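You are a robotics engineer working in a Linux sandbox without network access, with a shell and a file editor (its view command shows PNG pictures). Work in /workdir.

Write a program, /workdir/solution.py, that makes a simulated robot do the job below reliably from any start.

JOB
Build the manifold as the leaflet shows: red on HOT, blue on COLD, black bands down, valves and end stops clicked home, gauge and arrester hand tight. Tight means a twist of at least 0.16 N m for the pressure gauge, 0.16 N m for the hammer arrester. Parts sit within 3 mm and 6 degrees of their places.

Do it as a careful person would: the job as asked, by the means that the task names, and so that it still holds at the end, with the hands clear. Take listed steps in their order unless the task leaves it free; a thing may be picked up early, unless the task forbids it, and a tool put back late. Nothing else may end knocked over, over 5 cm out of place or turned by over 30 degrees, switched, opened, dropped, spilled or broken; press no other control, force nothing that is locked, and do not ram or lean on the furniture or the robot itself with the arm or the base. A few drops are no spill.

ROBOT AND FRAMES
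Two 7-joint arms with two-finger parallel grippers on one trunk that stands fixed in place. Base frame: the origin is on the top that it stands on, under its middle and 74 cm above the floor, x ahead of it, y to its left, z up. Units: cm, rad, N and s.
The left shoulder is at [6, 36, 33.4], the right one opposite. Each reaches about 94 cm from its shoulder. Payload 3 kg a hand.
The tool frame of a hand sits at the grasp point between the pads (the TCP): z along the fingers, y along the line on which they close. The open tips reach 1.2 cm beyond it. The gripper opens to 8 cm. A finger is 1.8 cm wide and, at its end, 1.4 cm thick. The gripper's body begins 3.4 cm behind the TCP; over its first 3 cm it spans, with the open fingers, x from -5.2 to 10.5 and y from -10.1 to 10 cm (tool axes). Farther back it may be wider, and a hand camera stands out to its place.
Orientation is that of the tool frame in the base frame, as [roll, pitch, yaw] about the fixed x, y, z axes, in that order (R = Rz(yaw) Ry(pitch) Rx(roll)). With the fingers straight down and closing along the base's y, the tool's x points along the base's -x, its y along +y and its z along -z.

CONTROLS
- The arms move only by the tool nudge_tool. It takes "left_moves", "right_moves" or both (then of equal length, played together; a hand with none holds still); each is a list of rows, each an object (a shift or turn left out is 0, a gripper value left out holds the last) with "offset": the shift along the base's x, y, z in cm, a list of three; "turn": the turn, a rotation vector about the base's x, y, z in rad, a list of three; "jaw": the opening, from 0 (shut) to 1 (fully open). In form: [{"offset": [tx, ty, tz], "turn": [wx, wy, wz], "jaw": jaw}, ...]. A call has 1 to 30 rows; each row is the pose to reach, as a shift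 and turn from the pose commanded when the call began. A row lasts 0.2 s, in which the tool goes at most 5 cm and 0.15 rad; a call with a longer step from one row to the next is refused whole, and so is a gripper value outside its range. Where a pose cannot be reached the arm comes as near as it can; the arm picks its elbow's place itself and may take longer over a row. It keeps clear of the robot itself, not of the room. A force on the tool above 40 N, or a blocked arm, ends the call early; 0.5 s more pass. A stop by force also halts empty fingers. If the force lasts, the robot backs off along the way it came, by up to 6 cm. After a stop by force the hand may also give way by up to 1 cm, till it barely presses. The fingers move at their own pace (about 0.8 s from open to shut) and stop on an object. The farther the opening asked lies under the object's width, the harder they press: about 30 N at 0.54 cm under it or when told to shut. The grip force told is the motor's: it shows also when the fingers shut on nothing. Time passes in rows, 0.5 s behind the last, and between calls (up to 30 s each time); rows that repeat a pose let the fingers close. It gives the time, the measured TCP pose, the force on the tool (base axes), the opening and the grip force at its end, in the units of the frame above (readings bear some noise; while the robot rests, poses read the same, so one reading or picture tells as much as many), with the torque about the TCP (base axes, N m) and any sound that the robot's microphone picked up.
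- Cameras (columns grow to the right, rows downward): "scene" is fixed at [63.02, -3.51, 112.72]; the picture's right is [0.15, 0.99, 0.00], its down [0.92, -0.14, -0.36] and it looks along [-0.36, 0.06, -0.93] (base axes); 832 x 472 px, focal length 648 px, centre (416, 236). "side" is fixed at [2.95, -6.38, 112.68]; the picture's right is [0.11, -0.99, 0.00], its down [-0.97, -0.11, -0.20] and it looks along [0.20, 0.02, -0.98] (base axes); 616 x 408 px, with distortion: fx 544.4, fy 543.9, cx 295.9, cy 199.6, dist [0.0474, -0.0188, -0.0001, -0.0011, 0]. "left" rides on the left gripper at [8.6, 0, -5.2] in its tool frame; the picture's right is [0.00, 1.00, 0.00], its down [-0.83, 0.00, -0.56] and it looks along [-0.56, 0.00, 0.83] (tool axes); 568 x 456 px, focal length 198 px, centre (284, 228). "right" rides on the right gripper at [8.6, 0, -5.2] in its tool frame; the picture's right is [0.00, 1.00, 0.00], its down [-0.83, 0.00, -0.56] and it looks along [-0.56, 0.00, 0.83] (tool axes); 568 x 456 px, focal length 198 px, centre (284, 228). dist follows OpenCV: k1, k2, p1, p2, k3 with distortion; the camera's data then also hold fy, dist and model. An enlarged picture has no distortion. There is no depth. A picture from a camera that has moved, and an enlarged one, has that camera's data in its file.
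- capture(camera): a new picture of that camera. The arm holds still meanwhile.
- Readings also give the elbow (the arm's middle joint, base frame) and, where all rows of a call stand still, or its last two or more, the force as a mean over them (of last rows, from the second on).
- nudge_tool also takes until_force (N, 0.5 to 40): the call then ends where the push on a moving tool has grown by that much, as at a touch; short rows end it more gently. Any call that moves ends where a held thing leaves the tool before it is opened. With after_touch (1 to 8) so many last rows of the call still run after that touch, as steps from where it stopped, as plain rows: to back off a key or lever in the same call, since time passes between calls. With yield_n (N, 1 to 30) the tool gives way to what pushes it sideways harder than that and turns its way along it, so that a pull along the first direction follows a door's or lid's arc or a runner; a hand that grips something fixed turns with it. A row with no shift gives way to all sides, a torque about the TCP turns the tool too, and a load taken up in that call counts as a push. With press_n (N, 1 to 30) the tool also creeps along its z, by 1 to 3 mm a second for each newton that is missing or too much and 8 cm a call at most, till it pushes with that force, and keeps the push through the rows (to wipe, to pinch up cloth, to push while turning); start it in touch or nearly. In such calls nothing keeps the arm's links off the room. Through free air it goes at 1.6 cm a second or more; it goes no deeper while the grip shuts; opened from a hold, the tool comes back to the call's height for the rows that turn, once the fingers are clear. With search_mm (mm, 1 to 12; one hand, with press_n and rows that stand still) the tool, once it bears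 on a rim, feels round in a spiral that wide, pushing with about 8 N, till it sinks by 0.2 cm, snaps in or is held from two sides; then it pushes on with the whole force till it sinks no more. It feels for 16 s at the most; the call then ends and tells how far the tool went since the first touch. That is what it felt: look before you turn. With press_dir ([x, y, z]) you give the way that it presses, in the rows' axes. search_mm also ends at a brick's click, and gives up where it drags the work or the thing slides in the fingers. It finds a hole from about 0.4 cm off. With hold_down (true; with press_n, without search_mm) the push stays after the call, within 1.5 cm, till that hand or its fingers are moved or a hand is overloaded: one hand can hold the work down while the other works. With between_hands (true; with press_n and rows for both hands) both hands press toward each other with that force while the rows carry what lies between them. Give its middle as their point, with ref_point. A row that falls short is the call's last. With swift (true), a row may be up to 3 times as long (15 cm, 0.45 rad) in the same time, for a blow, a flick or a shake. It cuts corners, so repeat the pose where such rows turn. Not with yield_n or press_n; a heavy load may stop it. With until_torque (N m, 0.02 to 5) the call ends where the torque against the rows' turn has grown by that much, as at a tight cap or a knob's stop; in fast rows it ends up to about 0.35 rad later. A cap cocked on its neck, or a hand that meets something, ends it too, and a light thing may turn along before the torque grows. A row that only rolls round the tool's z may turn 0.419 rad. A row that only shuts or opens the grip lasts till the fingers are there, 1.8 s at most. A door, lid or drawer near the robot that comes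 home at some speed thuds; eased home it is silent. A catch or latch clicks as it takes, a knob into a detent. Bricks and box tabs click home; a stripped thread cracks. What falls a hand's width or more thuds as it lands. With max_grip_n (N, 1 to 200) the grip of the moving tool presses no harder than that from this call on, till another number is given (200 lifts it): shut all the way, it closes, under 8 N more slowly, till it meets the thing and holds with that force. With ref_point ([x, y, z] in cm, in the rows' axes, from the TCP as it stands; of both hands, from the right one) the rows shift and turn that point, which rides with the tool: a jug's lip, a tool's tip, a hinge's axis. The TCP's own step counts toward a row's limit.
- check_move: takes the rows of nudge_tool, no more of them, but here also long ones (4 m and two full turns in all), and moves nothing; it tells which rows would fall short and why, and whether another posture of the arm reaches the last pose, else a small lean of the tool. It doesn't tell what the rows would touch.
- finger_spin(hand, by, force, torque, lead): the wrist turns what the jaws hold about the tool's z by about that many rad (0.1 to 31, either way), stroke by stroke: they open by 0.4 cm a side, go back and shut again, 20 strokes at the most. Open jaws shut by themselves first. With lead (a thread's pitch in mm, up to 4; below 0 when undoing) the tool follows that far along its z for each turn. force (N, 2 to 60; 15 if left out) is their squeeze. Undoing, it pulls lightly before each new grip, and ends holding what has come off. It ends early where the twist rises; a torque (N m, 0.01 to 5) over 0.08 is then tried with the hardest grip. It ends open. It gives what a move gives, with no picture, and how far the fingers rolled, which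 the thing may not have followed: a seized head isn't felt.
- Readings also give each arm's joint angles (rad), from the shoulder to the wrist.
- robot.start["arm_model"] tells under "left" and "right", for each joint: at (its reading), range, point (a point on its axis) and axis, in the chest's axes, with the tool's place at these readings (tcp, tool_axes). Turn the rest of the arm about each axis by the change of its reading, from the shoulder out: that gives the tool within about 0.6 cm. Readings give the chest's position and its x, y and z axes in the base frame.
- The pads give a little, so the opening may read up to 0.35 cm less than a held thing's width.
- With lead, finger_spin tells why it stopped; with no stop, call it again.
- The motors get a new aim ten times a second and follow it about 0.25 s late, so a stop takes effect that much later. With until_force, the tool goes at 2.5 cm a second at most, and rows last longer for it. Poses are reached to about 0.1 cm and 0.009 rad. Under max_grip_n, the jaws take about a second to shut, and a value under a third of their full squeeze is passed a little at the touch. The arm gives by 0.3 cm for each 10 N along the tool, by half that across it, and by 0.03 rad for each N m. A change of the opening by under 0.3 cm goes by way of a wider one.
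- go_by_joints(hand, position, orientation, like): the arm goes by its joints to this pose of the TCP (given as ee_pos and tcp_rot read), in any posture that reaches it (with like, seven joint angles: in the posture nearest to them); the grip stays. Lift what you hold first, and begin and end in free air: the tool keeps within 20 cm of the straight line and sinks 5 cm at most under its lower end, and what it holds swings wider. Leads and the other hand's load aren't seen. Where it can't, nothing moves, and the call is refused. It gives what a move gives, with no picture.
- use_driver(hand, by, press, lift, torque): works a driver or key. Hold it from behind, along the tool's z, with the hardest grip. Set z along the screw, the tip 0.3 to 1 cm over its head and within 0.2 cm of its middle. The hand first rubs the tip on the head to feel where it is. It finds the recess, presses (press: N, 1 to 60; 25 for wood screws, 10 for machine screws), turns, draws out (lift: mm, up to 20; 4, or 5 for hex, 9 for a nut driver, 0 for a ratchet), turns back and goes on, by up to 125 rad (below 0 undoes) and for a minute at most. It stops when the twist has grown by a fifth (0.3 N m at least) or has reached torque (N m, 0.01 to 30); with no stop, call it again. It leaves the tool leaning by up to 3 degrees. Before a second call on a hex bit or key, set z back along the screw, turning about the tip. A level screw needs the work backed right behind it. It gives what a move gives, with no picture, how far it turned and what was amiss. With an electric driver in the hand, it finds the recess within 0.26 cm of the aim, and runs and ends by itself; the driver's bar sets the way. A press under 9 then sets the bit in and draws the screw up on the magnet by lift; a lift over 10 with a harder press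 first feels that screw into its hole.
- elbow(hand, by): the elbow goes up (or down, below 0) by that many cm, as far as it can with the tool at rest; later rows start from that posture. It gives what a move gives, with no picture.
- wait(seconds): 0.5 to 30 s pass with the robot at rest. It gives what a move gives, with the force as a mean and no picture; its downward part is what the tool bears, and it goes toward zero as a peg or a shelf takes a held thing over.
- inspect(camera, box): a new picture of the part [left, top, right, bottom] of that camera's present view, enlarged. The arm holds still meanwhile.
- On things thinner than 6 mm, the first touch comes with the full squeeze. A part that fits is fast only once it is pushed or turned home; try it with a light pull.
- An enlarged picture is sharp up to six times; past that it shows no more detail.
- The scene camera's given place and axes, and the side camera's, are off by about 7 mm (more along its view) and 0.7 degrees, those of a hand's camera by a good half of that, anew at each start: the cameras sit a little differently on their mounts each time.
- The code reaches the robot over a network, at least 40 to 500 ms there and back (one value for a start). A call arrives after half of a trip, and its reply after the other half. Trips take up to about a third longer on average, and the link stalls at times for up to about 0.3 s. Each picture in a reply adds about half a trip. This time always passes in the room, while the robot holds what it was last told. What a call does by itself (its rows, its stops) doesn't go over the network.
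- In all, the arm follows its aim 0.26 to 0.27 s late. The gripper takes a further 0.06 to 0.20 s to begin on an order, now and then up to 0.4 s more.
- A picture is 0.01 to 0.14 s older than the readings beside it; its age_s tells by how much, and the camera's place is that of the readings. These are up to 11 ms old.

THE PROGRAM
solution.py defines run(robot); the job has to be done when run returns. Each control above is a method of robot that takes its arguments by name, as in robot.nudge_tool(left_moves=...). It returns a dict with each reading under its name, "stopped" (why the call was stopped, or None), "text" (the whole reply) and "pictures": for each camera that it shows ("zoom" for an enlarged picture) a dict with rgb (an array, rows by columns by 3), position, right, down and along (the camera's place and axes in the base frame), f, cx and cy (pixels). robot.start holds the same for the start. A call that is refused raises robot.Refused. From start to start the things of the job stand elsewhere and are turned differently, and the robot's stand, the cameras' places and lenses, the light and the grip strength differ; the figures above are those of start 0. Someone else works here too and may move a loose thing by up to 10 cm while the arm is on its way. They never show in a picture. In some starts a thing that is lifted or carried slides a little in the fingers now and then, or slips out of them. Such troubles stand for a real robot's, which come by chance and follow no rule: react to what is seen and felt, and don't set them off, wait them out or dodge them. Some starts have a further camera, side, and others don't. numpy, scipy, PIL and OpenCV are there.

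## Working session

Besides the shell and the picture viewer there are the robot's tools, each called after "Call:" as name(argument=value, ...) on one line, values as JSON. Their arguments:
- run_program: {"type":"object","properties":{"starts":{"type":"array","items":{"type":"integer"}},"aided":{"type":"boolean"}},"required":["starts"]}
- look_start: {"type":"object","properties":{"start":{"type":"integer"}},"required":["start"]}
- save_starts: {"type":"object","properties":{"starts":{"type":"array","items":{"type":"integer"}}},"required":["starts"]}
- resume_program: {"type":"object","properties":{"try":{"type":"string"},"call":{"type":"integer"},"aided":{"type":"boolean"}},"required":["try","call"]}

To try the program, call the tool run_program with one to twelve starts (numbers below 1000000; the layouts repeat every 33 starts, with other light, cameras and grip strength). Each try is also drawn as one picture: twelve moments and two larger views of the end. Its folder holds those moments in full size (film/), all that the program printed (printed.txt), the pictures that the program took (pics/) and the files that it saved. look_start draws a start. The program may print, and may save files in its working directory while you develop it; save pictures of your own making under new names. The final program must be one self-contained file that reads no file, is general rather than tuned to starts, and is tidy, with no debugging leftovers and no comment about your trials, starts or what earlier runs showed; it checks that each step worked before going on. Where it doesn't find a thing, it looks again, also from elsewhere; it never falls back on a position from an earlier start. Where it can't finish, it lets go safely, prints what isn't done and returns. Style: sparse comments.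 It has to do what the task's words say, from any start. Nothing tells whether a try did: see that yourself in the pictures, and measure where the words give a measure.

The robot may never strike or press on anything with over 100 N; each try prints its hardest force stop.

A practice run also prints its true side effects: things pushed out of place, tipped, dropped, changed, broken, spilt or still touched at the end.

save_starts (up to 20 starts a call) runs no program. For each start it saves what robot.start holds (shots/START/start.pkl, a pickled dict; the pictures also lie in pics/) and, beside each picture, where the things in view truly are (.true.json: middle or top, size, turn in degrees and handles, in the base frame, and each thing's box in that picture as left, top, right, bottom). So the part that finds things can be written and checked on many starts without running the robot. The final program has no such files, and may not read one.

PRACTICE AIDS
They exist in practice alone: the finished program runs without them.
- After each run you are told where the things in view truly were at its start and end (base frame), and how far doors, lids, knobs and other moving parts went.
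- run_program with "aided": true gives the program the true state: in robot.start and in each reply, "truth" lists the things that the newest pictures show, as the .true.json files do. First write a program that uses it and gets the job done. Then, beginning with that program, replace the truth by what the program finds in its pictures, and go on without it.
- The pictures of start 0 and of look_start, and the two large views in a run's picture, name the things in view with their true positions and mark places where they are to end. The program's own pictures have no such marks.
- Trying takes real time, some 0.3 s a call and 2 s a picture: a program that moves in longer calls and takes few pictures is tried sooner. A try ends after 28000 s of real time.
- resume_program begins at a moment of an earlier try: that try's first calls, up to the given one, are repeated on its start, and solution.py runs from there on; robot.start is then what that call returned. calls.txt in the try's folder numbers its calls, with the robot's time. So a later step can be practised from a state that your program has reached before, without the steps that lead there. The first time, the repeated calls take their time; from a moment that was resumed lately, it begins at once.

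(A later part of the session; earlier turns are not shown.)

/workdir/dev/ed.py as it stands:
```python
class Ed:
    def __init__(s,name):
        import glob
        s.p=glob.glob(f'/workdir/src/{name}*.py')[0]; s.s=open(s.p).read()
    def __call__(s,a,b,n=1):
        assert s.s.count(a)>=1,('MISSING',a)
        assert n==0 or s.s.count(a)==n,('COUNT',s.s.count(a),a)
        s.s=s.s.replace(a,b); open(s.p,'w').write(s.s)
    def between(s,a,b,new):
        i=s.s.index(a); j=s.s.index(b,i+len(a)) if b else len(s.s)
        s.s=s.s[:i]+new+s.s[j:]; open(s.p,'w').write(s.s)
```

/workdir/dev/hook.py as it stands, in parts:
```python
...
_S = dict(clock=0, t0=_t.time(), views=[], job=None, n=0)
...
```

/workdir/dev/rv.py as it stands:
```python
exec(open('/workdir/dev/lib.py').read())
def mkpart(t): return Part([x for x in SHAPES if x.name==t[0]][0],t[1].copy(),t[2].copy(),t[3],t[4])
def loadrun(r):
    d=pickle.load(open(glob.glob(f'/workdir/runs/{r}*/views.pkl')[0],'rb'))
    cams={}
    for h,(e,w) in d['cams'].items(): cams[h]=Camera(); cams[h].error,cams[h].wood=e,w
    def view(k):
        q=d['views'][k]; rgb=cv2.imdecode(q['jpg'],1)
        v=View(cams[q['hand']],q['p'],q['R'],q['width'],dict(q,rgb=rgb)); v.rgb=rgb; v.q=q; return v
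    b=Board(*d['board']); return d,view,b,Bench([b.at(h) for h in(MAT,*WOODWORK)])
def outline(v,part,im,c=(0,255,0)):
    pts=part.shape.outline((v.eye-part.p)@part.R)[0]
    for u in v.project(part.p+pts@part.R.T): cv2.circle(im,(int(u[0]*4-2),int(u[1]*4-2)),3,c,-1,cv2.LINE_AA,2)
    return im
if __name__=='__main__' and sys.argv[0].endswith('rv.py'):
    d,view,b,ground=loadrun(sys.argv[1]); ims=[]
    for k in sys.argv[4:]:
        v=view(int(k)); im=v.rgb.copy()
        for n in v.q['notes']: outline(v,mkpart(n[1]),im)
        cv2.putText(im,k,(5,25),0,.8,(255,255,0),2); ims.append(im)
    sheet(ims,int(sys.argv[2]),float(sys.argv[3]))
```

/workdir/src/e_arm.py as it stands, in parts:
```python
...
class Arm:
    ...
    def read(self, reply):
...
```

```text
[1237 2441 3102]   put end(63.63,-33.88,0.00 m0.89) y0.52 l0.02
Not done: end stop 3 on COLD
[1239 2445 3104] end

start 5: the program ran to its end; ended at 1745 s after 1164 calls; force stops 0; side effects: none; picture: runs/029_start5/film.png
truly, at the start (base frame, cm): red riser pipe middle [45.0, -34.5, 4.8], turned -90.0 degrees; blue riser pipe middle [45.0, -27.5, 4.8], turned -90.0 degrees; blue riser pipe middle [45.0, -20.5, 4.8], turned -90.0 degrees; red riser pipe middle [37.5, -34.5, 4.8], turned -90.0 degrees; blue riser pipe middle [37.5, -27.5, 4.8], turned -90.0 degrees; red riser pipe middle [37.5, -20.5, 4.8], turned -90.0 degrees; red stop valve middle [23.5, 39.0, 3.9], turned -90.0 degrees; blue stop valve middle [23.5, 32.0, 3.9], turned -90.0 degrees; blue stop valve middle [23.5, 25.0, 3.9], turned -90.0 degrees; red stop valve middle [31.0, 39.0, 3.9], turned -90.0 degrees; blue stop valve middle [31.0, 32.0, 3.9], turned -90.0 degrees; red stop valve middle [30.9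, 26.3, 3.9], turned 30.0 degrees; push-fit end stop middle [11.2, -21.4, 1.3], turned -123.0 degrees; push-fit end stop middle [23.6, -28.2, 2.2], turned 39.0 degrees; push-fit end stop middle [25.0, -40.2, 2.2], turned 103.0 degrees; push-fit end stop middle [29.0, -20.5, 2.2], turned -90.0 degrees
truly, at the end (base frame, cm): red riser pipe middle [37.0, 6.2, 15.7], turned -34.0 degrees; blue riser pipe middle [27.4, 5.9, 15.8], turned -39.0 degrees; blue riser pipe middle [27.7, -1.1, 15.8], turned -55.0 degrees; red riser pipe middle [37.5, -7.8, 15.8], turned -48.0 degrees; blue riser pipe middle [28.0, -8.1, 15.8], turned -55.0 degrees; red riser pipe middle [37.3, -0.7, 15.8], turned -80.0 degrees; red stop valve middle [37.0, -7.8, 10.7], turned -88.0 degrees; blue stop valve middle [27.4, -8.1, 10.7], turned -89.0 degrees; blue stop valve middle [27.2, -1.1, 10.7], turned -90.0 degrees; red stop valve middle [36.5, 6.2, 10.7], turned -88.0 degrees; blue stop valve middle [26.9, 5.8, 10.7], turned -89.0 degrees; red stop valve middle [36.8, -0.7, 10.7], turned -94.0 degrees; push-fit end stop middle [11.2, -21.4, 1.3], turned -123.0 degrees; push-fit end stop middle [23.6, -28.2, 2.2], turned 39.0 degrees; push-fit end stop middle [25.0, -40.2, 2.2], turned 103.0 degrees; push-fit end stop middle [37.0, 6.1, 19.1], turned -38.0 degrees
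-0.35
[1155 1735 2209]   cannot follow left 11.17,-21.31,1.75 y-0.96 l0.00 roll 1.31 ['row 2, 3, 4 (row 2: the arm would meet the other arm; short by 2.0 cm and 0.017 rad; no clear posture reaches '] -0.36,-0.46,0.01,2.25,0.01,1.35,-0.35
[1156 1735 2211]   cannot follow left 11.17,-21.31,1.75 y2.62 l0.00 roll -1.40 ['row 3, 4, 5 (row 3: the arm would meet the other arm; short by 2.2 cm and 0.105 rad; no clear posture reaches '] -0.36,-0.46,0.01,2.25,0.01,1.35,-0.35
[1157 1735 2212]   cannot follow left 11.17,-21.31,1.75 y-0.87 l0.00 roll 1.39 ['row 2, 3, 4 (row 2: the arm would meet the other arm; short by 2.1 cm and 0.017 rad; no clear posture reaches '] -0.36,-0.46,0.01,2.25,0.01,1.35,-0.35
[1158 1735 2213]   cannot follow left 11.17,-21.31,1.75 y2.53 l0.00 roll -1.49 ['row 3, 4, 5 (row 3: the arm would meet the other arm; short by 2.3 cm and 0.105 rad; no clear posture reaches '] -0.36,-0.46,0.01,2.25,0.01,1.35,-0.35
[1159 1735 2214]   cannot follow left 11.17,-21.31,1.75 y-0.79 l0.00 roll 1.48 ['row 2, 3, 4 (row 2: the arm would meet the other arm; short by 2.4 cm and 0.017 rad; no clear posture reaches '] -0.36,-0.46,0.01,2.25,0.01,1.35,-0.35
[1160 1735 2215]   cannot follow left 11.17,-21.31,1.75 y-0.70 l0.00 roll 1.57 ['row 2, 3, 4 (row 2: the arm would meet the other arm; short by 2.4 cm and 0.017 rad; no clear posture reaches '] -0.36,-0.46,0.01,2.25,0.01,1.35,-0.35
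[1161 1735 2216]   cannot follow left 11.17,-21.31,1.75 y2.44 l0.00 roll -1.57 ['row 3, 4, 5 (row 3: the arm would meet the other arm; short by 2.3 cm and 0.105 rad; no clear posture reaches '] -0.36,-0.46,0.01,2.25,0.01,1.35,-0.35
[1162 1735 2217]   cannot follow left 11.17,-21.31,1.75 y-0.61 l0.00 roll 1.66 ['row 2, 3, 4 (row 2: the arm would meet the other arm; short by 3.0 cm and 0.017 rad; no clear posture reaches '] -0.36,-0.46,0.01,2.25,0.01,1.35,-0.35
[1163 1735 2218]   cannot follow left 11.17,-21.31,1.75 y2.36 l0.00 roll -1.66 ['row 3, 4, 5 (row 3: the arm would meet the other arm; short by 2.5 cm and 0.122 rad; no clear posture reaches '] -0.36,-0.46,0.01,2.25,0.01,1.35,-0.35
[1164 1735 2219]   cannot follow left 11.17,-21.31,1.75 y-0.52 l0.00 roll 1.74 ["row 2, 3, 4 (row 2: the arm would meet the robot's body; short by 3.2 cm and 0.017 rad; no clear posture reach"] -0.36,-0.46,0.01,2.25,0.01,1.35,-0.35
Stopped: no end stop is in sight and in reach
Not done: end stop 2 on HOT, end stop 3 on HOT, end stop 1 on COLD, end stop 2 on COLD, end stop 3 on COLD
[1164 1735 2219] end

start 6: the program ran to its end; ended at 1827 s after 1024 calls; force stops 0; side effects: mf tip0 is still touched; picture: runs/029_start6/film.png
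truly, at the start (base frame, cm): red riser pipe middle [45.0, -34.5, 4.8], turned -90.0 degrees; blue riser pipe middle [45.0, -27.5, 4.8], turned -90.0 degrees; blue riser pipe middle [45.0, -20.5, 4.8], turned -90.0 degrees; red riser pipe middle [37.5, -34.5, 4.8], turned -90.0 degrees; blue riser pipe middle [37.5, -27.5, 4.8], turned -90.0 degrees; red riser pipe middle [37.5, -20.5, 4.8], turned -90.0 degrees; red stop valve middle [23.5, 39.0, 3.9], turned -90.0 degrees; blue stop valve middle [23.5, 32.0, 3.9], turned -90.0 degrees; blue stop valve middle [23.5, 25.0, 3.9], turned -90.0 degrees; red stop valve middle [31.0, 39.0, 3.9], turned -90.0 degrees; blue stop valve middle [31.0, 32.0, 3.9], turned -90.0 degrees; red stop valve middle [31.0, 25.0, 3.9], turned -90.0 degrees; push-fit end stop middle [13.9, -17.3, 1.2], turned 87.0 degrees; push-fit end stop middle [22.5, -27.5, 2.2], turned -90.0 degrees; push-fit end stop middle [21.0, -41.1, 2.2], turned 76.0 degrees; push-fit end stop middle [25.7, -21.2, 2.2], turned 95.0 degrees
truly, at the end (base frame, cm): red riser pipe middle [37.3, -1.5, 15.8], turned -46.0 degrees; blue riser pipe middle [27.5, -1.4, 15.8], turned -39.0 degrees; blue riser pipe middle [27.6, 5.4, 15.8], turned -51.0 degrees; red riser pipe middle [37.2, -8.5, 15.7], turned -52.0 degrees; blue riser pipe middle [27.7, -8.5, 15.8], turned -52.0 degrees; red riser pipe middle [37.1, 5.6, 15.8], turned -63.0 degrees; red stop valve middle [36.7, -8.4, 10.7], turned -90.0 degrees; blue stop valve middle [27.1, -8.4, 10.7], turned -92.0 degrees; blue stop valve middle [27.0, -1.5, 10.7], turned -90.0 degrees; red stop valve middle [36.7, -1.4, 10.7], turned -92.0 degrees; blue stop valve middle [27.0, 5.5, 10.7], turned -92.0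 degrees; red stop valve middle [36.6, 5.6, 10.7], turned -90.0 degrees; push-fit end stop middle [13.8, -17.3, 2.5], turned 112.0 degrees; push-fit end stop middle [27.6, 5.4, 19.1], turned -7.0 degrees; push-fit end stop middle [13.4, 47.6, 1.2], turned 83.0 degrees; push-fit end stop middle [37.3, -1.5, 19.2], turned 143.0 degrees
1, 2, 3, 4, 5 (row 1: the arm would meet the robot's body; short by 17.2 cm and 0.0 rad; another posture o"] 2.71,-0.43,-2.13,3.03,-0.34,0.36,0.83
[1015 1812 2255]   cannot follow right 28.52,-38.19,2.55 y-1.05 l0.57 roll -1.52 ["row 1, 2, 3, 4, 5 (row 1: the arm would meet the robot's body; short by 17.2 cm and 0.0 rad; another posture o"] 2.71,-0.43,-2.13,3.03,-0.34,0.36,0.83
[1016 1812 2255]   cannot follow right 24.57,-37.78,2.55 y0.79 l0.57 roll -0.15 ["row 1, 2, 3 (row 1: the arm would meet the robot's body; short by 17.2 cm and 0.0 rad; another posture of the "] 2.71,-0.43,-2.13,3.03,-0.34,0.36,0.83
[1017 1812 2256]   cannot follow right 24.60,-27.78,2.55 y0.79 l0.57 roll -0.50 ["row 1, 2 (row 1: the arm would meet the robot's body; short by 17.2 cm and 0.0 rad; another posture of the arm"] 2.71,-0.43,-2.13,3.03,-0.34,0.36,0.83
[1018 1812 2256]   cannot follow right 24.64,-25.84,2.55 y0.52 l0.57 roll -0.77 ["row 1, 2 (row 1: the arm would meet the robot's body; short by 17.2 cm and 0.0 rad; another posture of the arm"] 2.71,-0.43,-2.13,3.03,-0.34,0.36,0.83
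[1019 1812 2258]   cannot follow right 54.57,-38.23,1.65 y-0.79 l0.57 roll -1.48 ["row 1, 2 (row 1: the arm would meet the robot's body; short by 15.2 cm and 0.0 rad; another posture of the arm"] 2.71,-0.43,-2.13,3.03,-0.34,0.36,0.83
[1020 1812 2258]   cannot follow right 20.64,-25.82,2.55 y0.52 l0.57 roll -0.85 ["row 1, 2, 4 (row 1: the arm would meet the robot's body; short by 15.2 cm and 0.0 rad; another posture of the "] 2.71,-0.43,-2.13,3.03,-0.34,0.36,0.83
there is no place to put the end stop down
[1021 1824 2259]    right hand out of re row 1 (row 1: the arm would meet the robot's body; short by 2.6 cm and 0.0 rad) 2.71,-0.43,-2.13,3.03,-0.34,0.36,0.83 14.24,-17.22,2.86 y0.14 l0.51 roll -1.54
[1022 1825 2261]    right hand out of re row 1 (row 1: the arm would meet the robot's body; short by 4.0 cm and 0.035 rad) 2.71,-0.43,-2.13,3.03,-0.34,0.36,0.83 14.24,-17.22,2.86 y0.14 l0.51 roll -1.54
[1023 1826 2263]    right hand out of re row 1 (row 1: the arm would meet the robot's body; short by 3.8 cm and 0.035 rad) 2.71,-0.43,-2.13,3.03,-0.34,0.36,0.83 14.24,-17.22,2.86 y0.14 l0.51 roll -1.54
[1024 1827 2264]    right hand out of re row 1 (row 1: the arm would meet the robot's body; short by 3.9 cm and 0.035 rad) 2.71,-0.43,-2.13,3.03,-0.34,0.36,0.83 14.24,-17.22,2.86 y0.14 l0.51 roll -1.54
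Stopped: the right arm fell short
Not done: end stop 2 on COLD, end stop 3 on COLD
[1024 1827 2264] end

start 7: the program ran to its end; ended at 1725 s after 1015 calls; force stops 0; side effects: none; picture: runs/029_start7/film.png
truly, at the start (base frame, cm): red riser pipe middle [45.0, -34.5, 4.8], turned -90.0 degrees; blue riser pipe middle [45.0, -27.5, 4.8], turned -90.0 degrees; blue riser pipe middle [45.0, -20.5, 4.8], turned -90.0 degrees; red riser pipe middle [37.5, -34.5, 4.8], turned -90.0 degrees; blue riser pipe middle [37.5, -27.5, 4.8], turned -90.0 degrees; red riser pipe middle [37.5, -20.5, 4.8], turned -90.0 degrees; red stop valve middle [23.5, 39.0, 3.9], turned -90.0 degrees; blue stop valve middle [23.4, 32.5, 3.9], turned 54.0 degrees; blue stop valve middle [23.5, 25.0, 3.9], turned -90.0 degrees; red stop valve middle [31.0, 39.0, 3.9], turned -90.0 degrees; blue stop valve middle [31.0, 32.0, 3.9], turned -90.0 degrees; red stop valve middle [29.7, 26.5, 3.9], turned 114.0 degrees; push-fit end stop middle [15.0, -15.8, 1.3], turned -20.0 degrees; push-fit end stop middle [22.5, -27.5, 2.2], turned -90.0 degrees; push-fit end stop middle [7.0, -23.0, 1.3], turned -159.0 degrees; push-fit end stop middle [26.6, -18.1, 2.2], turned -67.0 degrees
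truly, at the end (base frame, cm): red riser pipe middle [37.2, 6.2, 15.9], turned -35.0 degrees; blue riser pipe middle [27.6, 5.8, 15.8], turned -34.0 degrees; blue riser pipe middle [27.9, -1.2, 15.9], turned -55.0 degrees; red riser pipe middle [37.6, -7.8, 15.8], turned -43.0 degrees; blue riser pipe middle [28.0, -8.1, 15.8], turned -55.0 degrees; red riser pipe middle [37.3, -0.8, 15.8], turned -66.0 degrees; red stop valve middle [37.1, -7.8, 10.7], turned -88.0 degrees; blue stop valve middle [27.5, -8.2, 10.7], turned -87.0 degrees; blue stop valve middle [27.3, -1.2, 10.8], turned -89.0 degrees; red stop valve middle [36.7, 6.1, 10.8], turned -88.0 degrees; blue stop valve middle [27.1, 5.8, 10.7], turned -89.0 degrees; red stop valve middle [36.9, -0.9, 10.7], turned -89.0 degrees; push-fit end stop middle [15.0, -15.8, 1.3], turned -20.0 degrees; push-fit end stop middle [22.5, -27.5, 2.2], turned -90.0 degrees; push-fit end stop middle [7.0, -23.0, 1.3], turned -159.0 degrees; push-fit end stop middle [26.6, -18.1, 2.2], turned -67.0 degrees
06 1708 1989]   cannot follow left 7.02,-22.92,1.75 y-1.05 l0.00 roll 1.29 ['row 2, 3, 4 (row 2: the arm would meet the other arm; short by 2.5 cm and 0.035 rad; no clear posture reaches '] 0.60,-0.65,-0.72,2.22,-0.42,1.46,0.04
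[1007 1708 1991]   cannot follow left 7.02,-22.92,1.75 y2.53 l0.00 roll -1.41 ['row 3, 4, 5 (row 3: the arm would meet the other arm; short by 4.7 cm and 0.209 rad; no clear posture reaches '] 0.60,-0.65,-0.72,2.22,-0.42,1.46,0.04
[1008 1708 1992]   cannot follow left 7.02,-22.92,1.75 y-0.96 l0.00 roll 1.38 ['row 2, 3, 4 (row 2: the arm would meet the other arm; short by 3.3 cm and 0.035 rad; no clear posture reaches '] 0.60,-0.65,-0.72,2.22,-0.42,1.46,0.04
[1009 1708 1993]   cannot follow left 7.02,-22.92,1.75 y2.44 l0.00 roll -1.50 ['row 3, 4, 5 (row 3: the arm would meet the other arm; short by 4.7 cm and 0.209 rad; no clear posture reaches '] 0.60,-0.65,-0.72,2.22,-0.42,1.46,0.04
[1010 1708 1994]   cannot follow left 7.02,-22.92,1.75 y-0.87 l0.00 roll 1.47 ['row 2, 3, 4 (row 2: the arm would meet the other arm; short by 3.8 cm and 0.035 rad; no clear posture reaches '] 0.60,-0.65,-0.72,2.22,-0.42,1.46,0.04
[1011 1708 1995]   cannot follow left 7.02,-22.92,1.75 y-0.79 l0.00 roll 1.55 ['row 2, 3, 4 (row 2: the arm would meet the other arm; short by 4.3 cm and 0.035 rad; no clear posture reaches '] 0.60,-0.65,-0.72,2.22,-0.42,1.46,0.04
[1012 1708 1997]   cannot follow left 7.02,-22.92,1.75 y2.36 l0.00 roll -1.59 ['row 3, 4, 5 (row 3: the arm would meet the other arm; short by 4.8 cm and 0.227 rad; no clear posture reaches '] 0.60,-0.65,-0.72,2.22,-0.42,1.46,0.04
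[1013 1708 1998]   cannot follow left 7.02,-22.92,1.75 y-0.70 l0.00 roll 1.64 ['row 2, 3, 4 (row 2: the arm would meet the other arm; short by 4.6 cm and 0.035 rad; no clear posture reaches '] 0.60,-0.65,-0.72,2.22,-0.42,1.46,0.04
[1014 1708 2000]   cannot follow left 7.02,-22.92,1.75 y-0.61 l0.00 roll 1.73 ['row 2, 3, 4 (row 2: the arm would meet the other arm; short by 4.6 cm and 0.035 rad; no clear posture reaches '] 0.60,-0.65,-0.72,2.22,-0.42,1.46,0.04
[1015 1708 2002]   cannot follow left 7.02,-22.92,1.75 y2.27 l0.00 roll -1.68 ['row 3, 4, 5 (row 3: the arm would meet the other arm; short by 4.8 cm and 0.227 rad; no clear posture reaches '] 0.60,-0.65,-0.72,2.22,-0.42,1.46,0.04
Stopped: no end stop is in sight and in reach
Not done: end stop 1 on HOT, end stop 2 on HOT, end stop 3 on HOT, end stop 1 on COLD, end stop 2 on COLD, end stop 3 on COLD
[1015 1708 2002] end

start 8: the program ran to its end; ended at 1645 s after 1034 calls; force stops 0; side effects: none; picture: runs/029_start8/film.png
truly, at the start (base frame, cm): red riser pipe middle [50.0, -34.5, 4.8], turned -90.0 degrees; blue riser pipe middle [50.0, -27.5, 4.8], turned -90.0 degrees; blue riser pipe middle [50.0, -20.5, 4.8], turned -90.0 degrees; red riser pipe middle [42.5, -34.5, 4.8], turned -90.0 degrees; blue riser pipe middle [42.5, -27.5, 4.8], turned -90.0 degrees; red riser pipe middle [42.5, -20.5, 4.8], turned -90.0 degrees; red stop valve middle [28.5, 39.0, 3.9], turned -90.0 degrees; blue stop valve middle [28.5, 32.0, 3.9], turned -90.0 degrees; blue stop valve middle [28.5, 25.0, 3.9], turned -90.0 degrees; red stop valve middle [34.7, 39.9, 3.9], turned 117.0 degrees; blue stop valve middle [37.8, 32.8, 3.9], turned -32.0 degrees; red stop valve middle [36.0, 25.0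, 3.9], turned -90.0 degrees; push-fit end stop middle [11.8, -15.8, 1.3], turned -87.0 degrees; push-fit end stop middle [29.6, -30.4, 2.2], turned -166.0 degrees; push-fit end stop middle [18.4, -30.7, 1.3], turned 109.0 degrees; push-fit end stop middle [34.0, -20.5, 2.2], turned -90.0 degrees
truly, at the end (base frame, cm): red riser pipe middle [42.3, -1.3, 15.8], turned -45.0 degrees; blue riser pipe middle [32.7, -1.4, 15.8], turned -45.0 degrees; blue riser pipe middle [32.6, 5.6, 15.8], turned -51.0 degrees; red riser pipe middle [42.5, -8.2, 15.8], turned -52.0 degrees; blue riser pipe middle [32.8, -8.4, 15.9], turned -58.0 degrees; red riser pipe middle [42.2, 5.8, 15.8], turned -71.0 degrees; red stop valve middle [41.9, -8.2, 10.7], turned -87.0 degrees; blue stop valve middle [32.3, -8.4, 10.8], turned -91.0 degrees; blue stop valve middle [32.2, -1.4, 10.7], turned -89.0 degrees; red stop valve middle [41.8, -1.2, 10.7], turned -90.0 degrees; blue stop valve middle [32.1, 5.6, 10.7], turned -87.0 degrees; red stop valve middle [41.7, 5.8, 10.7], turned -91.0 degrees; push-fit end stop middle [32.7, -1.4, 19.1], turned -57.0 degrees; push-fit end stop middle [32.6, 5.6, 19.2], turned -118.0 degrees; push-fit end stop middle [32.8, -8.4, 19.2], turned -179.0 degrees; push-fit end stop middle [42.1, 5.8, 19.1], turned -71.0 degrees
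 unload from -0.48,-0.79,5.48 foot 42.59,-8.00,17.80
[918 1489 1891] GRASP right end(29.59,-30.39,0.90 m0.82) y0.96 l0.45 cost 2.2 open 3.5
[926 1502 1899]   held end(-0.77,0.00,1.60 ax 0.44,-0.00,-0.90 m0.92) w 2.21
[932 1509 1909]   hold v119 True d -0.13,-0.00,0.10 0.00,-1.88,0.00 m1.00 y1.82 l0.46
[935 1515 1915]   start_in end stop 1 on COLD True 0.06,-0.03,1.00 F 0.39,0.22,0.17
[941 1522 1927]   heard snap
[941 1522 1927]   unload from 0.03,1.25,4.41 foot 32.58,5.80,17.71
[949 1531 1942] GRASP right end(11.81,-15.72,0.00 m0.79) y0.35 l0.60 cost 2.7 open 3.5
[959 1546 1953]   held end(-1.01,0.00,1.36 ax 0.57,-0.00,-0.82 m1.00) w 2.23
[965 1553 1965]   hold v122 True d -0.30,-0.00,0.20 0.00,1.02,0.00 m0.88 y0.86 l0.60
[972 1563 1979]   start_in end stop 2 on COLD True 0.02,0.02,1.16 F 0.16,0.11,-0.14
[980 1573 1998]   heard snap
[980 1573 1998]   unload from 0.25,-0.43,2.45 foot 32.77,-1.26,17.50
[984 1577 2006] GRASP right end(18.43,-30.70,0.00 m0.81) y-0.35 l0.76 cost 5.7 open 3.5
[990 1589 2013]    right hand out of re row 1 (row 1: the arm would meet the robot's body; short by 0.4 cm and 0.0 rad) 0.15,0.23,-0.02,2.98,0.53,0.70,-0.07 18.84,-30.98,2.35 y-0.35 l0.76 roll -1.25
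[991 1590 2013]    right hand out of re row 1 (row 1: the arm would meet the robot's body; short by 0.3 cm and 0.0 rad) 0.15,0.23,-0.02,2.98,0.53,0.70,-0.07 18.84,-30.98,2.35 y-0.35 l0.76 roll -1.25
[997 1597 2019]   held end(-1.45,-0.00,1.83 ax 0.69,0.00,-0.72 m0.95) w 2.23
[1003 1604 2030]   hold v125 True d -0.18,-0.00,-0.16 -0.00,-3.94,-0.00 m1.00 y0.86 l0.76
[1009 1613 2043]   start_in end stop 3 on COLD True 0.14,-0.13,1.12 F -0.42,-0.06,0.15
[1015 1621 2060]   heard snap
[1015 1621 2060]   unload from -0.11,1.16,4.30 foot 32.99,-8.39,17.90
[1031 1637 2082] inspect v128 end stop 1 on HOT True d -0.08,-0.03,-0.25 r 0.62,0.57,0.00 m0.98 | T -0.09,-0.03,0.00 y-71 t0
[1031 1637 2082] inspect v128 end stop 2 on HOT True d -0.13,-0.20,0.07 r -0.18,-0.15,0.00 m0.78
[1031 1637 2082] inspect v128 end stop 3 on HOT True d 0.10,-0.09,-0.13 r 0.64,0.48,-0.00 m0.98
[1031 1637 2082] inspect v128 end stop 1 on COLD True d -0.02,-0.03,-0.11 r 0.55,0.18,-0.00 m0.95 | T 0.01,-0.05,0.10 y-118 t0
[1031 1637 2082] inspect v128 end stop 2 on COLD True d -0.03,-0.01,-0.13 r -0.21,0.16,-0.00 m0.96 | T -0.02,-0.05,0.00 y-57 t0
[1031 1637 2082] inspect v128 end stop 3 on COLD True d -0.05,-0.06,0.00 r -0.66,-0.33,-0.00 m0.99 | T -0.06,-0.05,0.10 y-179 t0
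The manifold is built.
[1034 1645 2088] end

start 9: the program ran to its end; ended at 1822 s after 971 calls; force stops 1, the hardest at 40 N; side effects: none; picture: runs/029_start9/film.png
truly, at the start (base frame, cm): red riser pipe middle [45.0, -34.5, 4.8], turned -90.0 degrees; blue riser pipe middle [45.0, -27.5, 4.8], turned -90.0 degrees; blue riser pipe middle [45.0, -20.5, 4.8], turned -90.0 degrees; red riser pipe middle [37.5, -34.5, 4.8], turned -90.0 degrees; blue riser pipe middle [37.5, -27.5, 4.8], turned -90.0 degrees; red riser pipe middle [37.5, -20.5, 4.8], turned -90.0 degrees; red stop valve middle [23.5, 39.0, 3.9], turned -90.0 degrees; blue stop valve middle [23.5, 32.0, 3.9], turned -90.0 degrees; blue stop valve middle [23.5, 25.0, 3.9], turned -90.0 degrees; red stop valve middle [31.0, 39.0, 3.9], turned -90.0 degrees; blue stop valve middle [29.6, 32.0, 3.9], turned 167.0 degrees; red stop valve middle [31.0, 25.0, 3.9], turned -90.0 degrees; push-fit end stop middle [22.5, -20.5, 2.2], turned -90.0 degrees; push-fit end stop middle [22.5, -27.5, 2.2], turned -90.0 degrees; push-fit end stop middle [26.8, -41.3, 2.2], turned -130.0 degrees; push-fit end stop middle [29.0, -20.5, 2.2], turned -90.0 degrees
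truly, at the end (base frame, cm): red riser pipe middle [37.3, 5.4, 15.8], turned -36.0 degrees; blue riser pipe middle [27.7, 5.4, 15.7], turned -36.0 degrees; blue riser pipe middle [27.6, -1.6, 15.8], turned -60.0 degrees; red riser pipe middle [37.3, -8.6, 15.7], turned -46.0 degrees; blue riser pipe middle [27.5, -8.5, 15.8], turned -52.0 degrees; red riser pipe middle [37.3, -1.5, 15.8], turned -67.0 degrees; red stop valve middle [36.7, -8.5, 10.7], turned -92.0 degrees; blue stop valve middle [27.1, -8.5, 10.7], turned -91.0 degrees; blue stop valve middle [27.1, 5.5, 10.7], turned -89.0 degrees; red stop valve middle [36.7, -1.5, 10.7], turned -90.0 degrees; blue stop valve middle [27.1, -1.5, 10.7], turned -91.0 degrees; red stop valve middle [36.7, 5.5, 10.7], turned -93.0 degrees; push-fit end stop middle [27.5, -8.4, 19.1], turned -74.0 degrees; push-fit end stop middle [27.6, -1.6, 19.1], turned -77.0 degrees; push-fit end stop middle [27.7, 5.4, 19.1], turned -47.0 degrees; push-fit end stop middle [37.3, 5.4, 19.1], turned -46.0 degrees
0,-2.09,0.00 m1.00 y2.33 l0.46
[806 1575 1910]   start_in end stop 3 on HOT True -0.05,-0.05,1.11 F 0.52,-0.32,0.10
[813 1585 1928]   heard snap
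[813 1585 1928]   unload from -0.86,1.30,3.50 foot 37.22,-8.43,17.66
[820 1594 1947] GRASP right end(26.77,-41.30,0.90 m0.82) y0.52 l0.60 cost 2.6 open 3.5
[829 1610 1957]   held end(-1.03,0.00,1.45 ax 0.57,0.00,-0.82 m0.97) w 2.2
[836 1620 1969]   hold v104 True d -0.10,0.00,0.10 -0.01,-1.86,-0.00 m0.87 y1.97 l0.61
[842 1631 1980]   start_in end stop 1 on COLD True 0.01,-0.06,1.07 F -0.01,-0.01,-0.40
[849 1640 1998]   heard snap
[849 1640 1998]   unload from -0.94,0.71,2.68 foot 27.65,5.59,17.66
[855 1648 2014] GRASP right end(22.47,-27.48,0.90 m0.83) y0.61 l0.60 cost 2.5 open 3.5
[863 1663 2027]   held end(-1.05,-0.00,1.43 ax 0.57,-0.00,-0.82 m0.99) w 2.21
[869 1670 2039]   hold v107 True d -0.37,0.00,0.24 0.00,-0.05,0.00 m0.87 y0.85 l0.61
[876 1682 2052]   start_in end stop 2 on COLD True -0.12,-0.15,1.07 F 0.09,-0.27,0.06
[884 1693 2074]   heard snap
[884 1693 2074]   unload from 0.74,1.70,2.85 foot 27.65,-1.54,17.41
[895 1708 2098] GRASP right end(22.51,-20.46,0.90 m0.79) y0.79 l0.30 cost 2.6 open 3.5
end stop 3 on COLD: the end stop is not where it was
[920 1740 2120] search 22.51,-20.46,2.00 14 views 110 3 [0, 0, 0, 0, 1] end(24.72,-29.86,0.90 m0.90) missing []
[922 1743 2124] GRASP right end(24.72,-29.86,0.90 m0.90) y0.70 l0.60 cost 2.3 open 3.5
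[931 1758 2134]   held end(-1.02,0.00,1.41 ax 0.57,-0.00,-0.82 m0.97) w 2.24
[938 1766 2145]   hold v115 True d -0.07,-0.00,0.03 0.01,-1.25,0.00 m1.00 y0.84 l0.61
[942 1774 2152]   start_in end stop 3 on COLD True -0.17,0.11,1.15 F 0.00,-0.49,-0.25
[948 1782 2165]   heard snap
[948 1782 2165]   unload from 1.42,0.12,0.20 foot 27.55,-8.33,17.79
[969 1816 2201] inspect v118 end stop 1 on HOT True d 0.04,-0.14,-0.19 r 0.37,-0.50,0.00 m0.96 | T 0.03,-0.15,0.00 y-46 t0
[969 1816 2201] inspect v118 end stop 2 on HOT True d -0.00,0.03,0.02 r 0.46,-0.30,0.00 m0.86
[969 1816 2201] inspect v118 end stop 3 on HOT True d -0.01,-0.12,-0.13 r 0.20,-0.32,0.00 m0.90
[969 1816 2201] inspect v118 end stop 1 on COLD True d -0.02,-0.10,-0.11 r -0.09,0.24,-0.00 m0.96 | T 0.03,-0.14,0.00 y-47 t0
[969 1816 2201] inspect v118 end stop 2 on COLD True d -0.14,-0.20,-0.15 r -0.78,-0.75,-0.00 m0.91 | T -0.08,-0.14,0.00 y-77 t1
[969 1816 2201] inspect v118 end stop 3 on COLD True d -0.22,0.02,-0.10 r -0.22,-0.30,0.00 m0.93 | T -0.19,0.06,0.00 y-74 t1
The manifold is built.
[971 1822 2205] end

start 10: the program ran to its end; ended at 1725 s after 1039 calls; force stops 0; side effects: none; picture: runs/029_start10/film.png
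truly, at the start (base frame, cm): red riser pipe middle [45.0, -34.5, 4.8], turned -90.0 degrees; blue riser pipe middle [45.0, -27.5, 4.8], turned -90.0 degrees; blue riser pipe middle [45.0, -20.5, 4.8], turned -90.0 degrees; red riser pipe middle [37.5, -34.5, 4.8], turned -90.0 degrees; blue riser pipe middle [37.5, -27.5, 4.8], turned -90.0 degrees; red riser pipe middle [37.5, -20.5, 4.8], turned -90.0 degrees; red stop valve middle [23.5, 39.0, 3.9], turned -90.0 degrees; blue stop valve middle [23.5, 32.0, 3.9], turned -90.0 degrees; blue stop valve middle [23.5, 25.0, 3.9], turned -90.0 degrees; red stop valve middle [33.7, 39.8, 3.9], turned 30.0 degrees; blue stop valve middle [31.0, 32.0, 3.9], turned -90.0 degrees; red stop valve middle [29.9, 24.1, 3.9], turned -87.0 degrees; push-fit end stop middle [11.8, -14.3, 1.3], turned 84.0 degrees; push-fit end stop middle [17.6, -23.5, 2.2], turned 120.0 degrees; push-fit end stop middle [22.5, -40.9, 2.2], turned 71.0 degrees; push-fit end stop middle [30.5, -17.7, 2.2], turned -173.0 degrees
truly, at the end (base frame, cm): red riser pipe middle [37.2, -1.4, 15.9], turned -42.0 degrees; blue riser pipe middle [27.8, -1.3, 15.8], turned -42.0 degrees; blue riser pipe middle [27.7, 5.5, 15.8], turned -47.0 degrees; red riser pipe middle [37.3, -8.4, 15.9], turned -50.0 degrees; blue riser pipe middle [27.6, -8.4, 15.8], turned -52.0 degrees; red riser pipe middle [37.2, 5.5, 15.9], turned -63.0 degrees; red stop valve middle [36.7, -8.4, 10.8], turned -89.0 degrees; blue stop valve middle [27.1, -8.4, 10.7], turned -91.0 degrees; blue stop valve middle [27.1, -1.4, 10.7], turned -89.0 degrees; red stop valve middle [36.7, -1.4, 10.8], turned -90.0 degrees; blue stop valve middle [27.1, 5.6, 10.7], turned -91.0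 degrees; red stop valve middle [36.7, 5.6, 10.8], turned -91.0 degrees; push-fit end stop middle [27.8, -1.3, 19.1], turned 67.0 degrees; push-fit end stop middle [27.7, 5.5, 19.2], turned 143.0 degrees; push-fit end stop middle [27.5, -8.4, 19.1], turned 98.0 degrees; push-fit end stop middle [37.2, -1.5, 19.2], turned -150.0 degrees
 open 3.5
[887 1504 1815]   held end(-0.78,-0.00,1.54 ax 0.43,0.00,-0.90 m0.99) w 2.27
[893 1511 1821]   hold v111 True d -0.32,-0.01,0.26 0.00,-0.54,0.00 m0.92 y0.85 l0.44
[900 1522 1830]   start_in end stop 3 on HOT True 0.11,0.21,1.13 F 0.05,0.04,-0.02
[908 1532 1842]   heard snap
[908 1532 1842]   unload from 0.21,-0.57,6.29 foot 37.52,-8.17,17.54
[916 1545 1852] GRASP left end(17.59,-23.45,0.90 m0.72) y-2.18 l0.00 cost 2.3 open 3.5
[926 1563 1863]   held end(0.01,0.00,1.71 ax 0.00,0.00,-1.00 m0.98) w 2.27
[932 1572 1873]   hold v114 True d -0.08,0.00,0.06 -0.00,1.12,0.00 m0.97 y-1.78 l0.00
[938 1582 1881]   start_in end stop 1 on COLD True 0.05,-0.19,1.20 F 0.28,0.02,-0.10
[945 1591 1896]   heard snap
[945 1591 1896]   unload from -0.88,1.08,5.75 foot 27.70,5.42,17.80
[950 1597 1903] GRASP left end(11.81,-14.21,0.00 m0.82) y-1.57 l0.30 cost 2.5 open 3.5
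[959 1612 1915]   held end(-0.51,-0.00,1.69 ax 0.30,-0.00,-0.95 m0.96) w 2.26
[965 1621 1926]   hold v117 True d -0.20,0.00,0.11 -0.00,-1.63,-0.00 m0.94 y-1.87 l0.30
[972 1632 1938]   start_in end stop 2 on COLD True 0.12,0.11,1.07 F 0.28,-0.18,0.17
[979 1641 1955]   heard snap
[979 1641 1955]   unload from -0.87,-1.33,3.48 foot 27.73,-1.46,17.62
[987 1653 1968] GRASP right end(22.46,-40.92,0.90 m0.80) y0.35 l0.75 cost 3.2 open 3.5
[989 1658 1971]   joints right 1.05,0.11,-1.00,2.81,-0.15,0.98,-0.20 27.53,-39.02,8.48 y0.35 l0.74 roll -0.39
[995 1666 1978]   held end(-1.22,-0.00,1.23 ax 0.68,0.00,-0.73 m0.94) w 2.24
[1002 1675 1990]   hold v120 True d -0.51,-0.01,0.18 -0.00,-1.63,-0.00 m1.00 y0.84 l0.75
[1005 1681 1997]   start_in end stop 3 on COLD True 0.03,0.10,1.33 F 0.45,1.39,1.19
[1015 1694 2023]   heard snap
[1015 1694 2023]   unload from 1.81,0.45,7.11 foot 27.75,-8.23,17.33
[1036 1719 2059] inspect v123 end stop 1 on HOT True d 0.05,-0.04,-0.06 r 0.83,-0.77,-0.00 m0.89
[1036 1719 2059] inspect v123 end stop 2 on HOT True d -0.05,-0.08,-0.04 r -0.20,0.42,0.00 m0.71 | T -0.04,-0.09,0.10 y-150 t0
[1036 1719 2059] inspect v123 end stop 3 on HOT True d 0.08,0.12,0.03 r 0.21,-0.14,0.00 m0.89
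[1036 1719 2059] inspect v123 end stop 1 on COLD True d 0.05,-0.08,-0.06 r 0.10,0.15,0.00 m0.75 | T 0.08,-0.06,0.10 y143 t0
[1036 1719 2059] inspect v123 end stop 2 on COLD True d 0.14,0.13,-0.15 r -0.73,0.18,-0.00 m0.97 | T 0.16,0.14,0.00 y67 t1
[1036 1719 2059] inspect v123 end stop 3 on COLD True d -0.08,0.03,-0.08 r 0.44,-0.59,-0.00 m0.95 | T -0.15,0.04,0.00 y98 t1
The manifold is built.
[1039 1725 2064] end
```

```bash
cd /workdir
python3 - <<'E'
exec(open('/workdir/dev/ed.py').read())
e=Ed('../dev/hook')
e("def log(*a): print('[%d %.0f %.0f]' % (_S['n'], _S['clock'], _t.time() - _S['t0']), *a)","""import builtins as _b
def log(*a):
    with open('log.txt', 'a') as f: _b.print('[%d %.0f]' % (_S['n'], _S['clock']), *a, file=f)
def print(*a): log('PRINT', *a); _b.print(*[str(x)[:200] if 'Traceback' not in str(x) else x for x in a])""")
E
grep -v "joints\|cannot follow" runs/029_start0/printed.txt | cut -c1-210 | head -70
```

```text
[46 98 74] board 32.50,-1.50,0.00 -0.0003 -0.24,0.32,-0.00,0.23,-0.14,0.09 -0.09,-0.10,0.09,0.87,0.08,0.05
[106 206 179] search 32.50,-1.50,0.00 60 views 0 23 [1, 1, 6, 6, 6] missing []
[108 223 196] GRASP left gau(47.92,28.38,0.90 m0.93) y-0.87 l0.00 cost 0.9 open 6.2
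[116 239 207]   confirm v24 0.01,0.03,0.00 m0.55
gauge on COLD: the fingers missed the gauge
[132 264 227] search 47.90,28.39,2.00 14 views 25 3 [0, 1, 6, 6, 6] arr(49.98,38.46,0.90 m0.82) missing ['gauge on COLD']
[187 350 299] search 32.50,-1.50,0.00 60 views 28 12 [0, 1, 6, 6, 6] missing ['gauge on COLD']
[245 452 383] search 32.50,-1.50,0.00 60 views 40 12 [1, 1, 6, 6, 6] gau(39.29,31.98,1.27 ax -0.46,-0.73,0.50 m0.78) missing []
[247 461 388] GRASP left gau(39.29,31.98,1.27 ax -0.46,-0.73,0.50 m0.78) y-2.34 l-0.25 cost 27.7 open 6.2
[256 482 405]   held gau(3.73,-0.00,2.03 ax -0.97,0.00,-0.25 m0.81) w 5.06
[257 484 409]   start_in gauge on COLD False 12.11,18.70,-2.56 F -0.50,-0.10,-1.20
[257 484 409] set_down
[268 497 430]   hold v54 True d 0.18,0.00,-0.09 0.01,1.90,-0.04 m0.40 y-1.05 l0.26
[270 502 433]   unload from -0.85,0.35,0.82 foot 59.12,40.36,2.55
[273 507 437]   put gau(59.14,40.37,2.47 ax 0.50,-0.87,0.00 m0.81) y-1.05 l0.21
[274 507 439] GRASP left gau(59.14,40.37,2.47 ax 0.50,-0.87,0.00 m0.81) y-1.05 l0.25 cost 18.9 open 6.2
[277 513 441]   confirm v55 0.42,0.05,-0.05 m0.81
[281 521 448]   confirm v56 0.41,0.05,0.04 m0.79
[282 524 449]   held gau(4.34,0.00,0.99 ax -0.97,-0.00,-0.24 m0.79) w 4.79
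[283 526 451]   start_in gauge on COLD False 31.46,27.32,-1.43 F -0.30,1.20,-0.80
[283 526 451] set_down
[288 535 465]   hold v57 True d -0.02,0.01,-0.03 -0.00,0.54,0.00 m0.78 y0.26 l0.25
[290 540 471]   unload from -0.42,0.13,1.58 foot 55.93,35.31,2.45
[293 545 475]   put gau(55.86,35.27,2.47 ax 0.97,0.26,0.00 m0.79) y0.26 l0.24
[294 545 477] GRASP left gau(55.86,35.27,2.47 ax 0.97,0.26,0.00 m0.79) y-2.88 l-0.50 cost 8.2 open 6.2
[304 568 490]   held gau(-4.02,0.00,2.25 ax 0.88,-0.00,-0.48 m0.98) w 4.77
[312 581 511]   hold v61 True d -0.02,0.01,0.09 0.02,-0.54,0.04 m1.00 y-0.91 l1.07
[319 595 525]   start_in gauge on COLD True 0.00,-0.00,0.55 F -0.32,1.85,0.41
[319 595 525]   unload from -0.32,1.85,0.41 foot 27.71,12.79,7.65
[336 624 547] inspect v64 gauge on COLD False d -0.03,0.01,0.56 r -0.23,0.05,0.00 m0.98
[337 624 548] GRASP left gau(27.69,12.78,7.66 m0.98) y-1.57 l0.00 cost 1.8 open 6.2
[346 642 562]   held gau(-0.05,0.00,4.52 ax 0.00,0.00,-1.00 m0.99) w 4.92
[352 784 743]   stopped: the twist at the wrist rose to the torque asked for
[357 793 756]   tight True 27.68,12.77,11.52 -0.01,-0.01,-0.02,-0.02,0.01,0.03,-0.01,-0.01,0.22,0.26,0.37,0.03
[361 800 761] GRASP left arr(50.14,38.48,0.90 m0.74) y0.52 l0.00 cost 0.1 open 4.0
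[370 818 772]   held arr(-0.09,0.00,8.36 ax 0.01,-0.00,-1.00 m0.82) w 2.75
[377 829 782]   track -0.05,0.01,0.00 0.0008
[378 829 783]   hold v70 True d -0.36,0.02,0.32 -0.01,-2.27,-0.00 m0.88 y-1.43 l0.01
[384 841 792]   start_in arrester on HOT True -0.01,0.02,0.84 F -0.22,0.34,1.00
[384 841 792]   unload from -0.22,0.34,1.00 foot 37.25,12.81,7.94
[400 865 811] inspect v73 arrester on HOT False None
[457 960 887] search 32.50,-1.50,0.00 60 views 74 12 [0, 1, 6, 6, 6] arr(51.37,17.56,1.99 ax -0.00,-1.00,-0.02 m0.80) missing []
[480 1010 916]   unwind right 2.01,0.59,-2.52,2.24,0.33,1.42,-0.65
[481 1016 919]    -> -0.36,-0.46,0.01,2.25,0.01,1.36,-0.35
[519 1088 967] search 32.50,-1.50,0.00 60 views 86 12 [0, 1, 6, 6, 6] arr(51.35,17.59,1.95 ax 0.00,-1.00,-0.00 m0.89) missing []
Stopped: no arrester is in sight and in reach
Not done: arrester on HOT, valve 1 on HOT, valve 2 on HOT, valve 3 on HOT, valve 1 on COLD, valve 2 on COLD, valve 3 on COLD, riser 1 on HOT, riser 2 on HOT, riser 3 on HOT, riser 1 on COLD, riser 2 on COLD, ri
[521 1101 975] end
```

```bash
cd /workdir && grep -v "joints\|cannot follow" runs/029_start2/printed.txt | cut -c1-210 | head -24; cat runs/029_start2/calls.txt | sed -n '88,112p' | cut -c1-200
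```

```text
[42 69 57] board 37.50,-1.48,0.00 -0.0011 0.52,0.02,0.33,0.17,-0.21,-0.15 0.07,0.10,-1.02,0.09,0.13,-0.08
[98 140 133] search 37.50,-1.48,0.00 60 views 0 23 [1, 1, 6, 6, 6] missing []
[100 160 149] GRASP left gau(48.99,23.57,0.90 m0.92) y-1.05 l0.00 cost 0.0 open 6.2
[108 171 162]   held gau(-0.03,0.00,4.54 ax 0.00,0.00,-1.00 m0.98) w 4.81
[115 177 176]   hold v26 True d -0.14,0.00,0.10 0.04,-0.22,0.00 m0.93 y-1.51 l0.00
[122 188 189]   start_in gauge on COLD True 0.03,-0.03,0.45 F -3.47,0.64,3.24
[123 214 213]   stopped: the grip shut on nothing
[145 243 232]   tight False 32.64,13.14,12.91 0.00,0.01,0.06,0.01,0.02,-0.04,-0.02,0.01,-0.05,0.01,0.03,-0.02
[146 245 234]   stopped: the jaws are shut, and hold nothing
[168 274 253]   tight False 32.58,13.21,12.94 -0.02,0.03,-0.01,0.00,0.03,0.02,-0.01,0.00,0.00,0.00,-0.01,0.02
[169 276 255]   stopped: the jaws are shut, and hold nothing
[191 304 272]   tight False 32.60,13.23,12.94 0.01,0.01,0.00,0.01,0.02,0.01,0.02,0.00,0.02,0.02,0.02,0.01
[192 307 274]   stopped: the jaws are shut, and hold nothing
[214 335 292]   tight False 32.59,13.21,12.90 0.01,0.02,0.03,0.01,0.03,0.00,-0.02,0.01,0.01,0.01,-0.02,-0.01
[215 338 294]   stopped: the jaws are shut, and hold nothing
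[237 366 310]   tight False 32.64,13.10,12.81 0.02,0.00,-0.01,-0.03,-0.01,0.05,0.02,0.02,0.02,0.00,-0.01,-0.01
[238 368 312]   stopped: the jaws are shut, and hold nothing
[260 397 331]   tight False 32.77,13.22,12.79 -0.02,-0.01,0.01,0.02,0.00,-0.01,-0.02,0.02,-0.02,0.01,-0.01,0.01
[261 399 333]   stopped: the jaws are shut, and hold nothing
[283 428 353]   tight False 32.77,13.11,12.73 -0.01,0.03,-0.04,0.02,0.01,0.01,-0.02,0.01,0.01,-0.02,-0.01,-0.02
[284 430 355]   stopped: the jaws are shut, and hold nothing
[306 458 373]   tight False 32.69,13.12,12.78 0.01,0.02,0.01,-0.01,0.01,0.00,0.04,0.01,-0.02,-0.04,-0.02,0.03
[307 460 374]   stopped: the jaws are shut, and hold nothing
[329 489 392]   tight False 32.77,13.14,12.74 0.00,0.04,0.02,0.02,0.01,0.00,-0.02,0.00,0.03,-0.02,-0.01,0.01
88 130.7 s nudge_tool
89 130.8 s inspect
90 131.2 s check_move
91 133.7 s nudge_tool
92 135.0 s nudge_tool
93 135.1 s inspect
94 135.4 s check_move
95 137.0 s nudge_tool
96 138.3 s nudge_tool
97 139.6 s nudge_tool
98 139.7 s inspect
99 159.8 s nudge_tool
100 160.0 s check_move
101 162.1 s nudge_tool
102 163.3 s nudge_tool
103 163.5 s inspect
104 164.6 s nudge_tool
105 168.3 s nudge_tool
106 169.6 s nudge_tool
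107 169.7 s inspect
108 171.3 s nudge_tool
109 173.0 s nudge_tool
110 173.2 s check_move
111 174.1 s nudge_tool
112 175.9 s nudge_tool
```

```bash
cd /workdir && python3 dev/rv.py 029_start0 3 0.8 23 24 25 70 71 73 && sed -n '107,119p' runs/029_start0/calls.txt | tr '\n' ';'
```

```text
107 223.0 s nudge_tool;108 223.7 s check_move;109 226.7 s nudge_tool;110 229.4 s nudge_tool;111 231.1 s nudge_tool;112 231.6 s inspect;113 233.2 s nudge_tool;114 237.2 s nudge_tool;115 239.0 s nudge_tool;116 239.4 s inspect;117 242.0 s nudge_tool;118 243.9 s nudge_tool;119 246.0 s nudge_tool;
```

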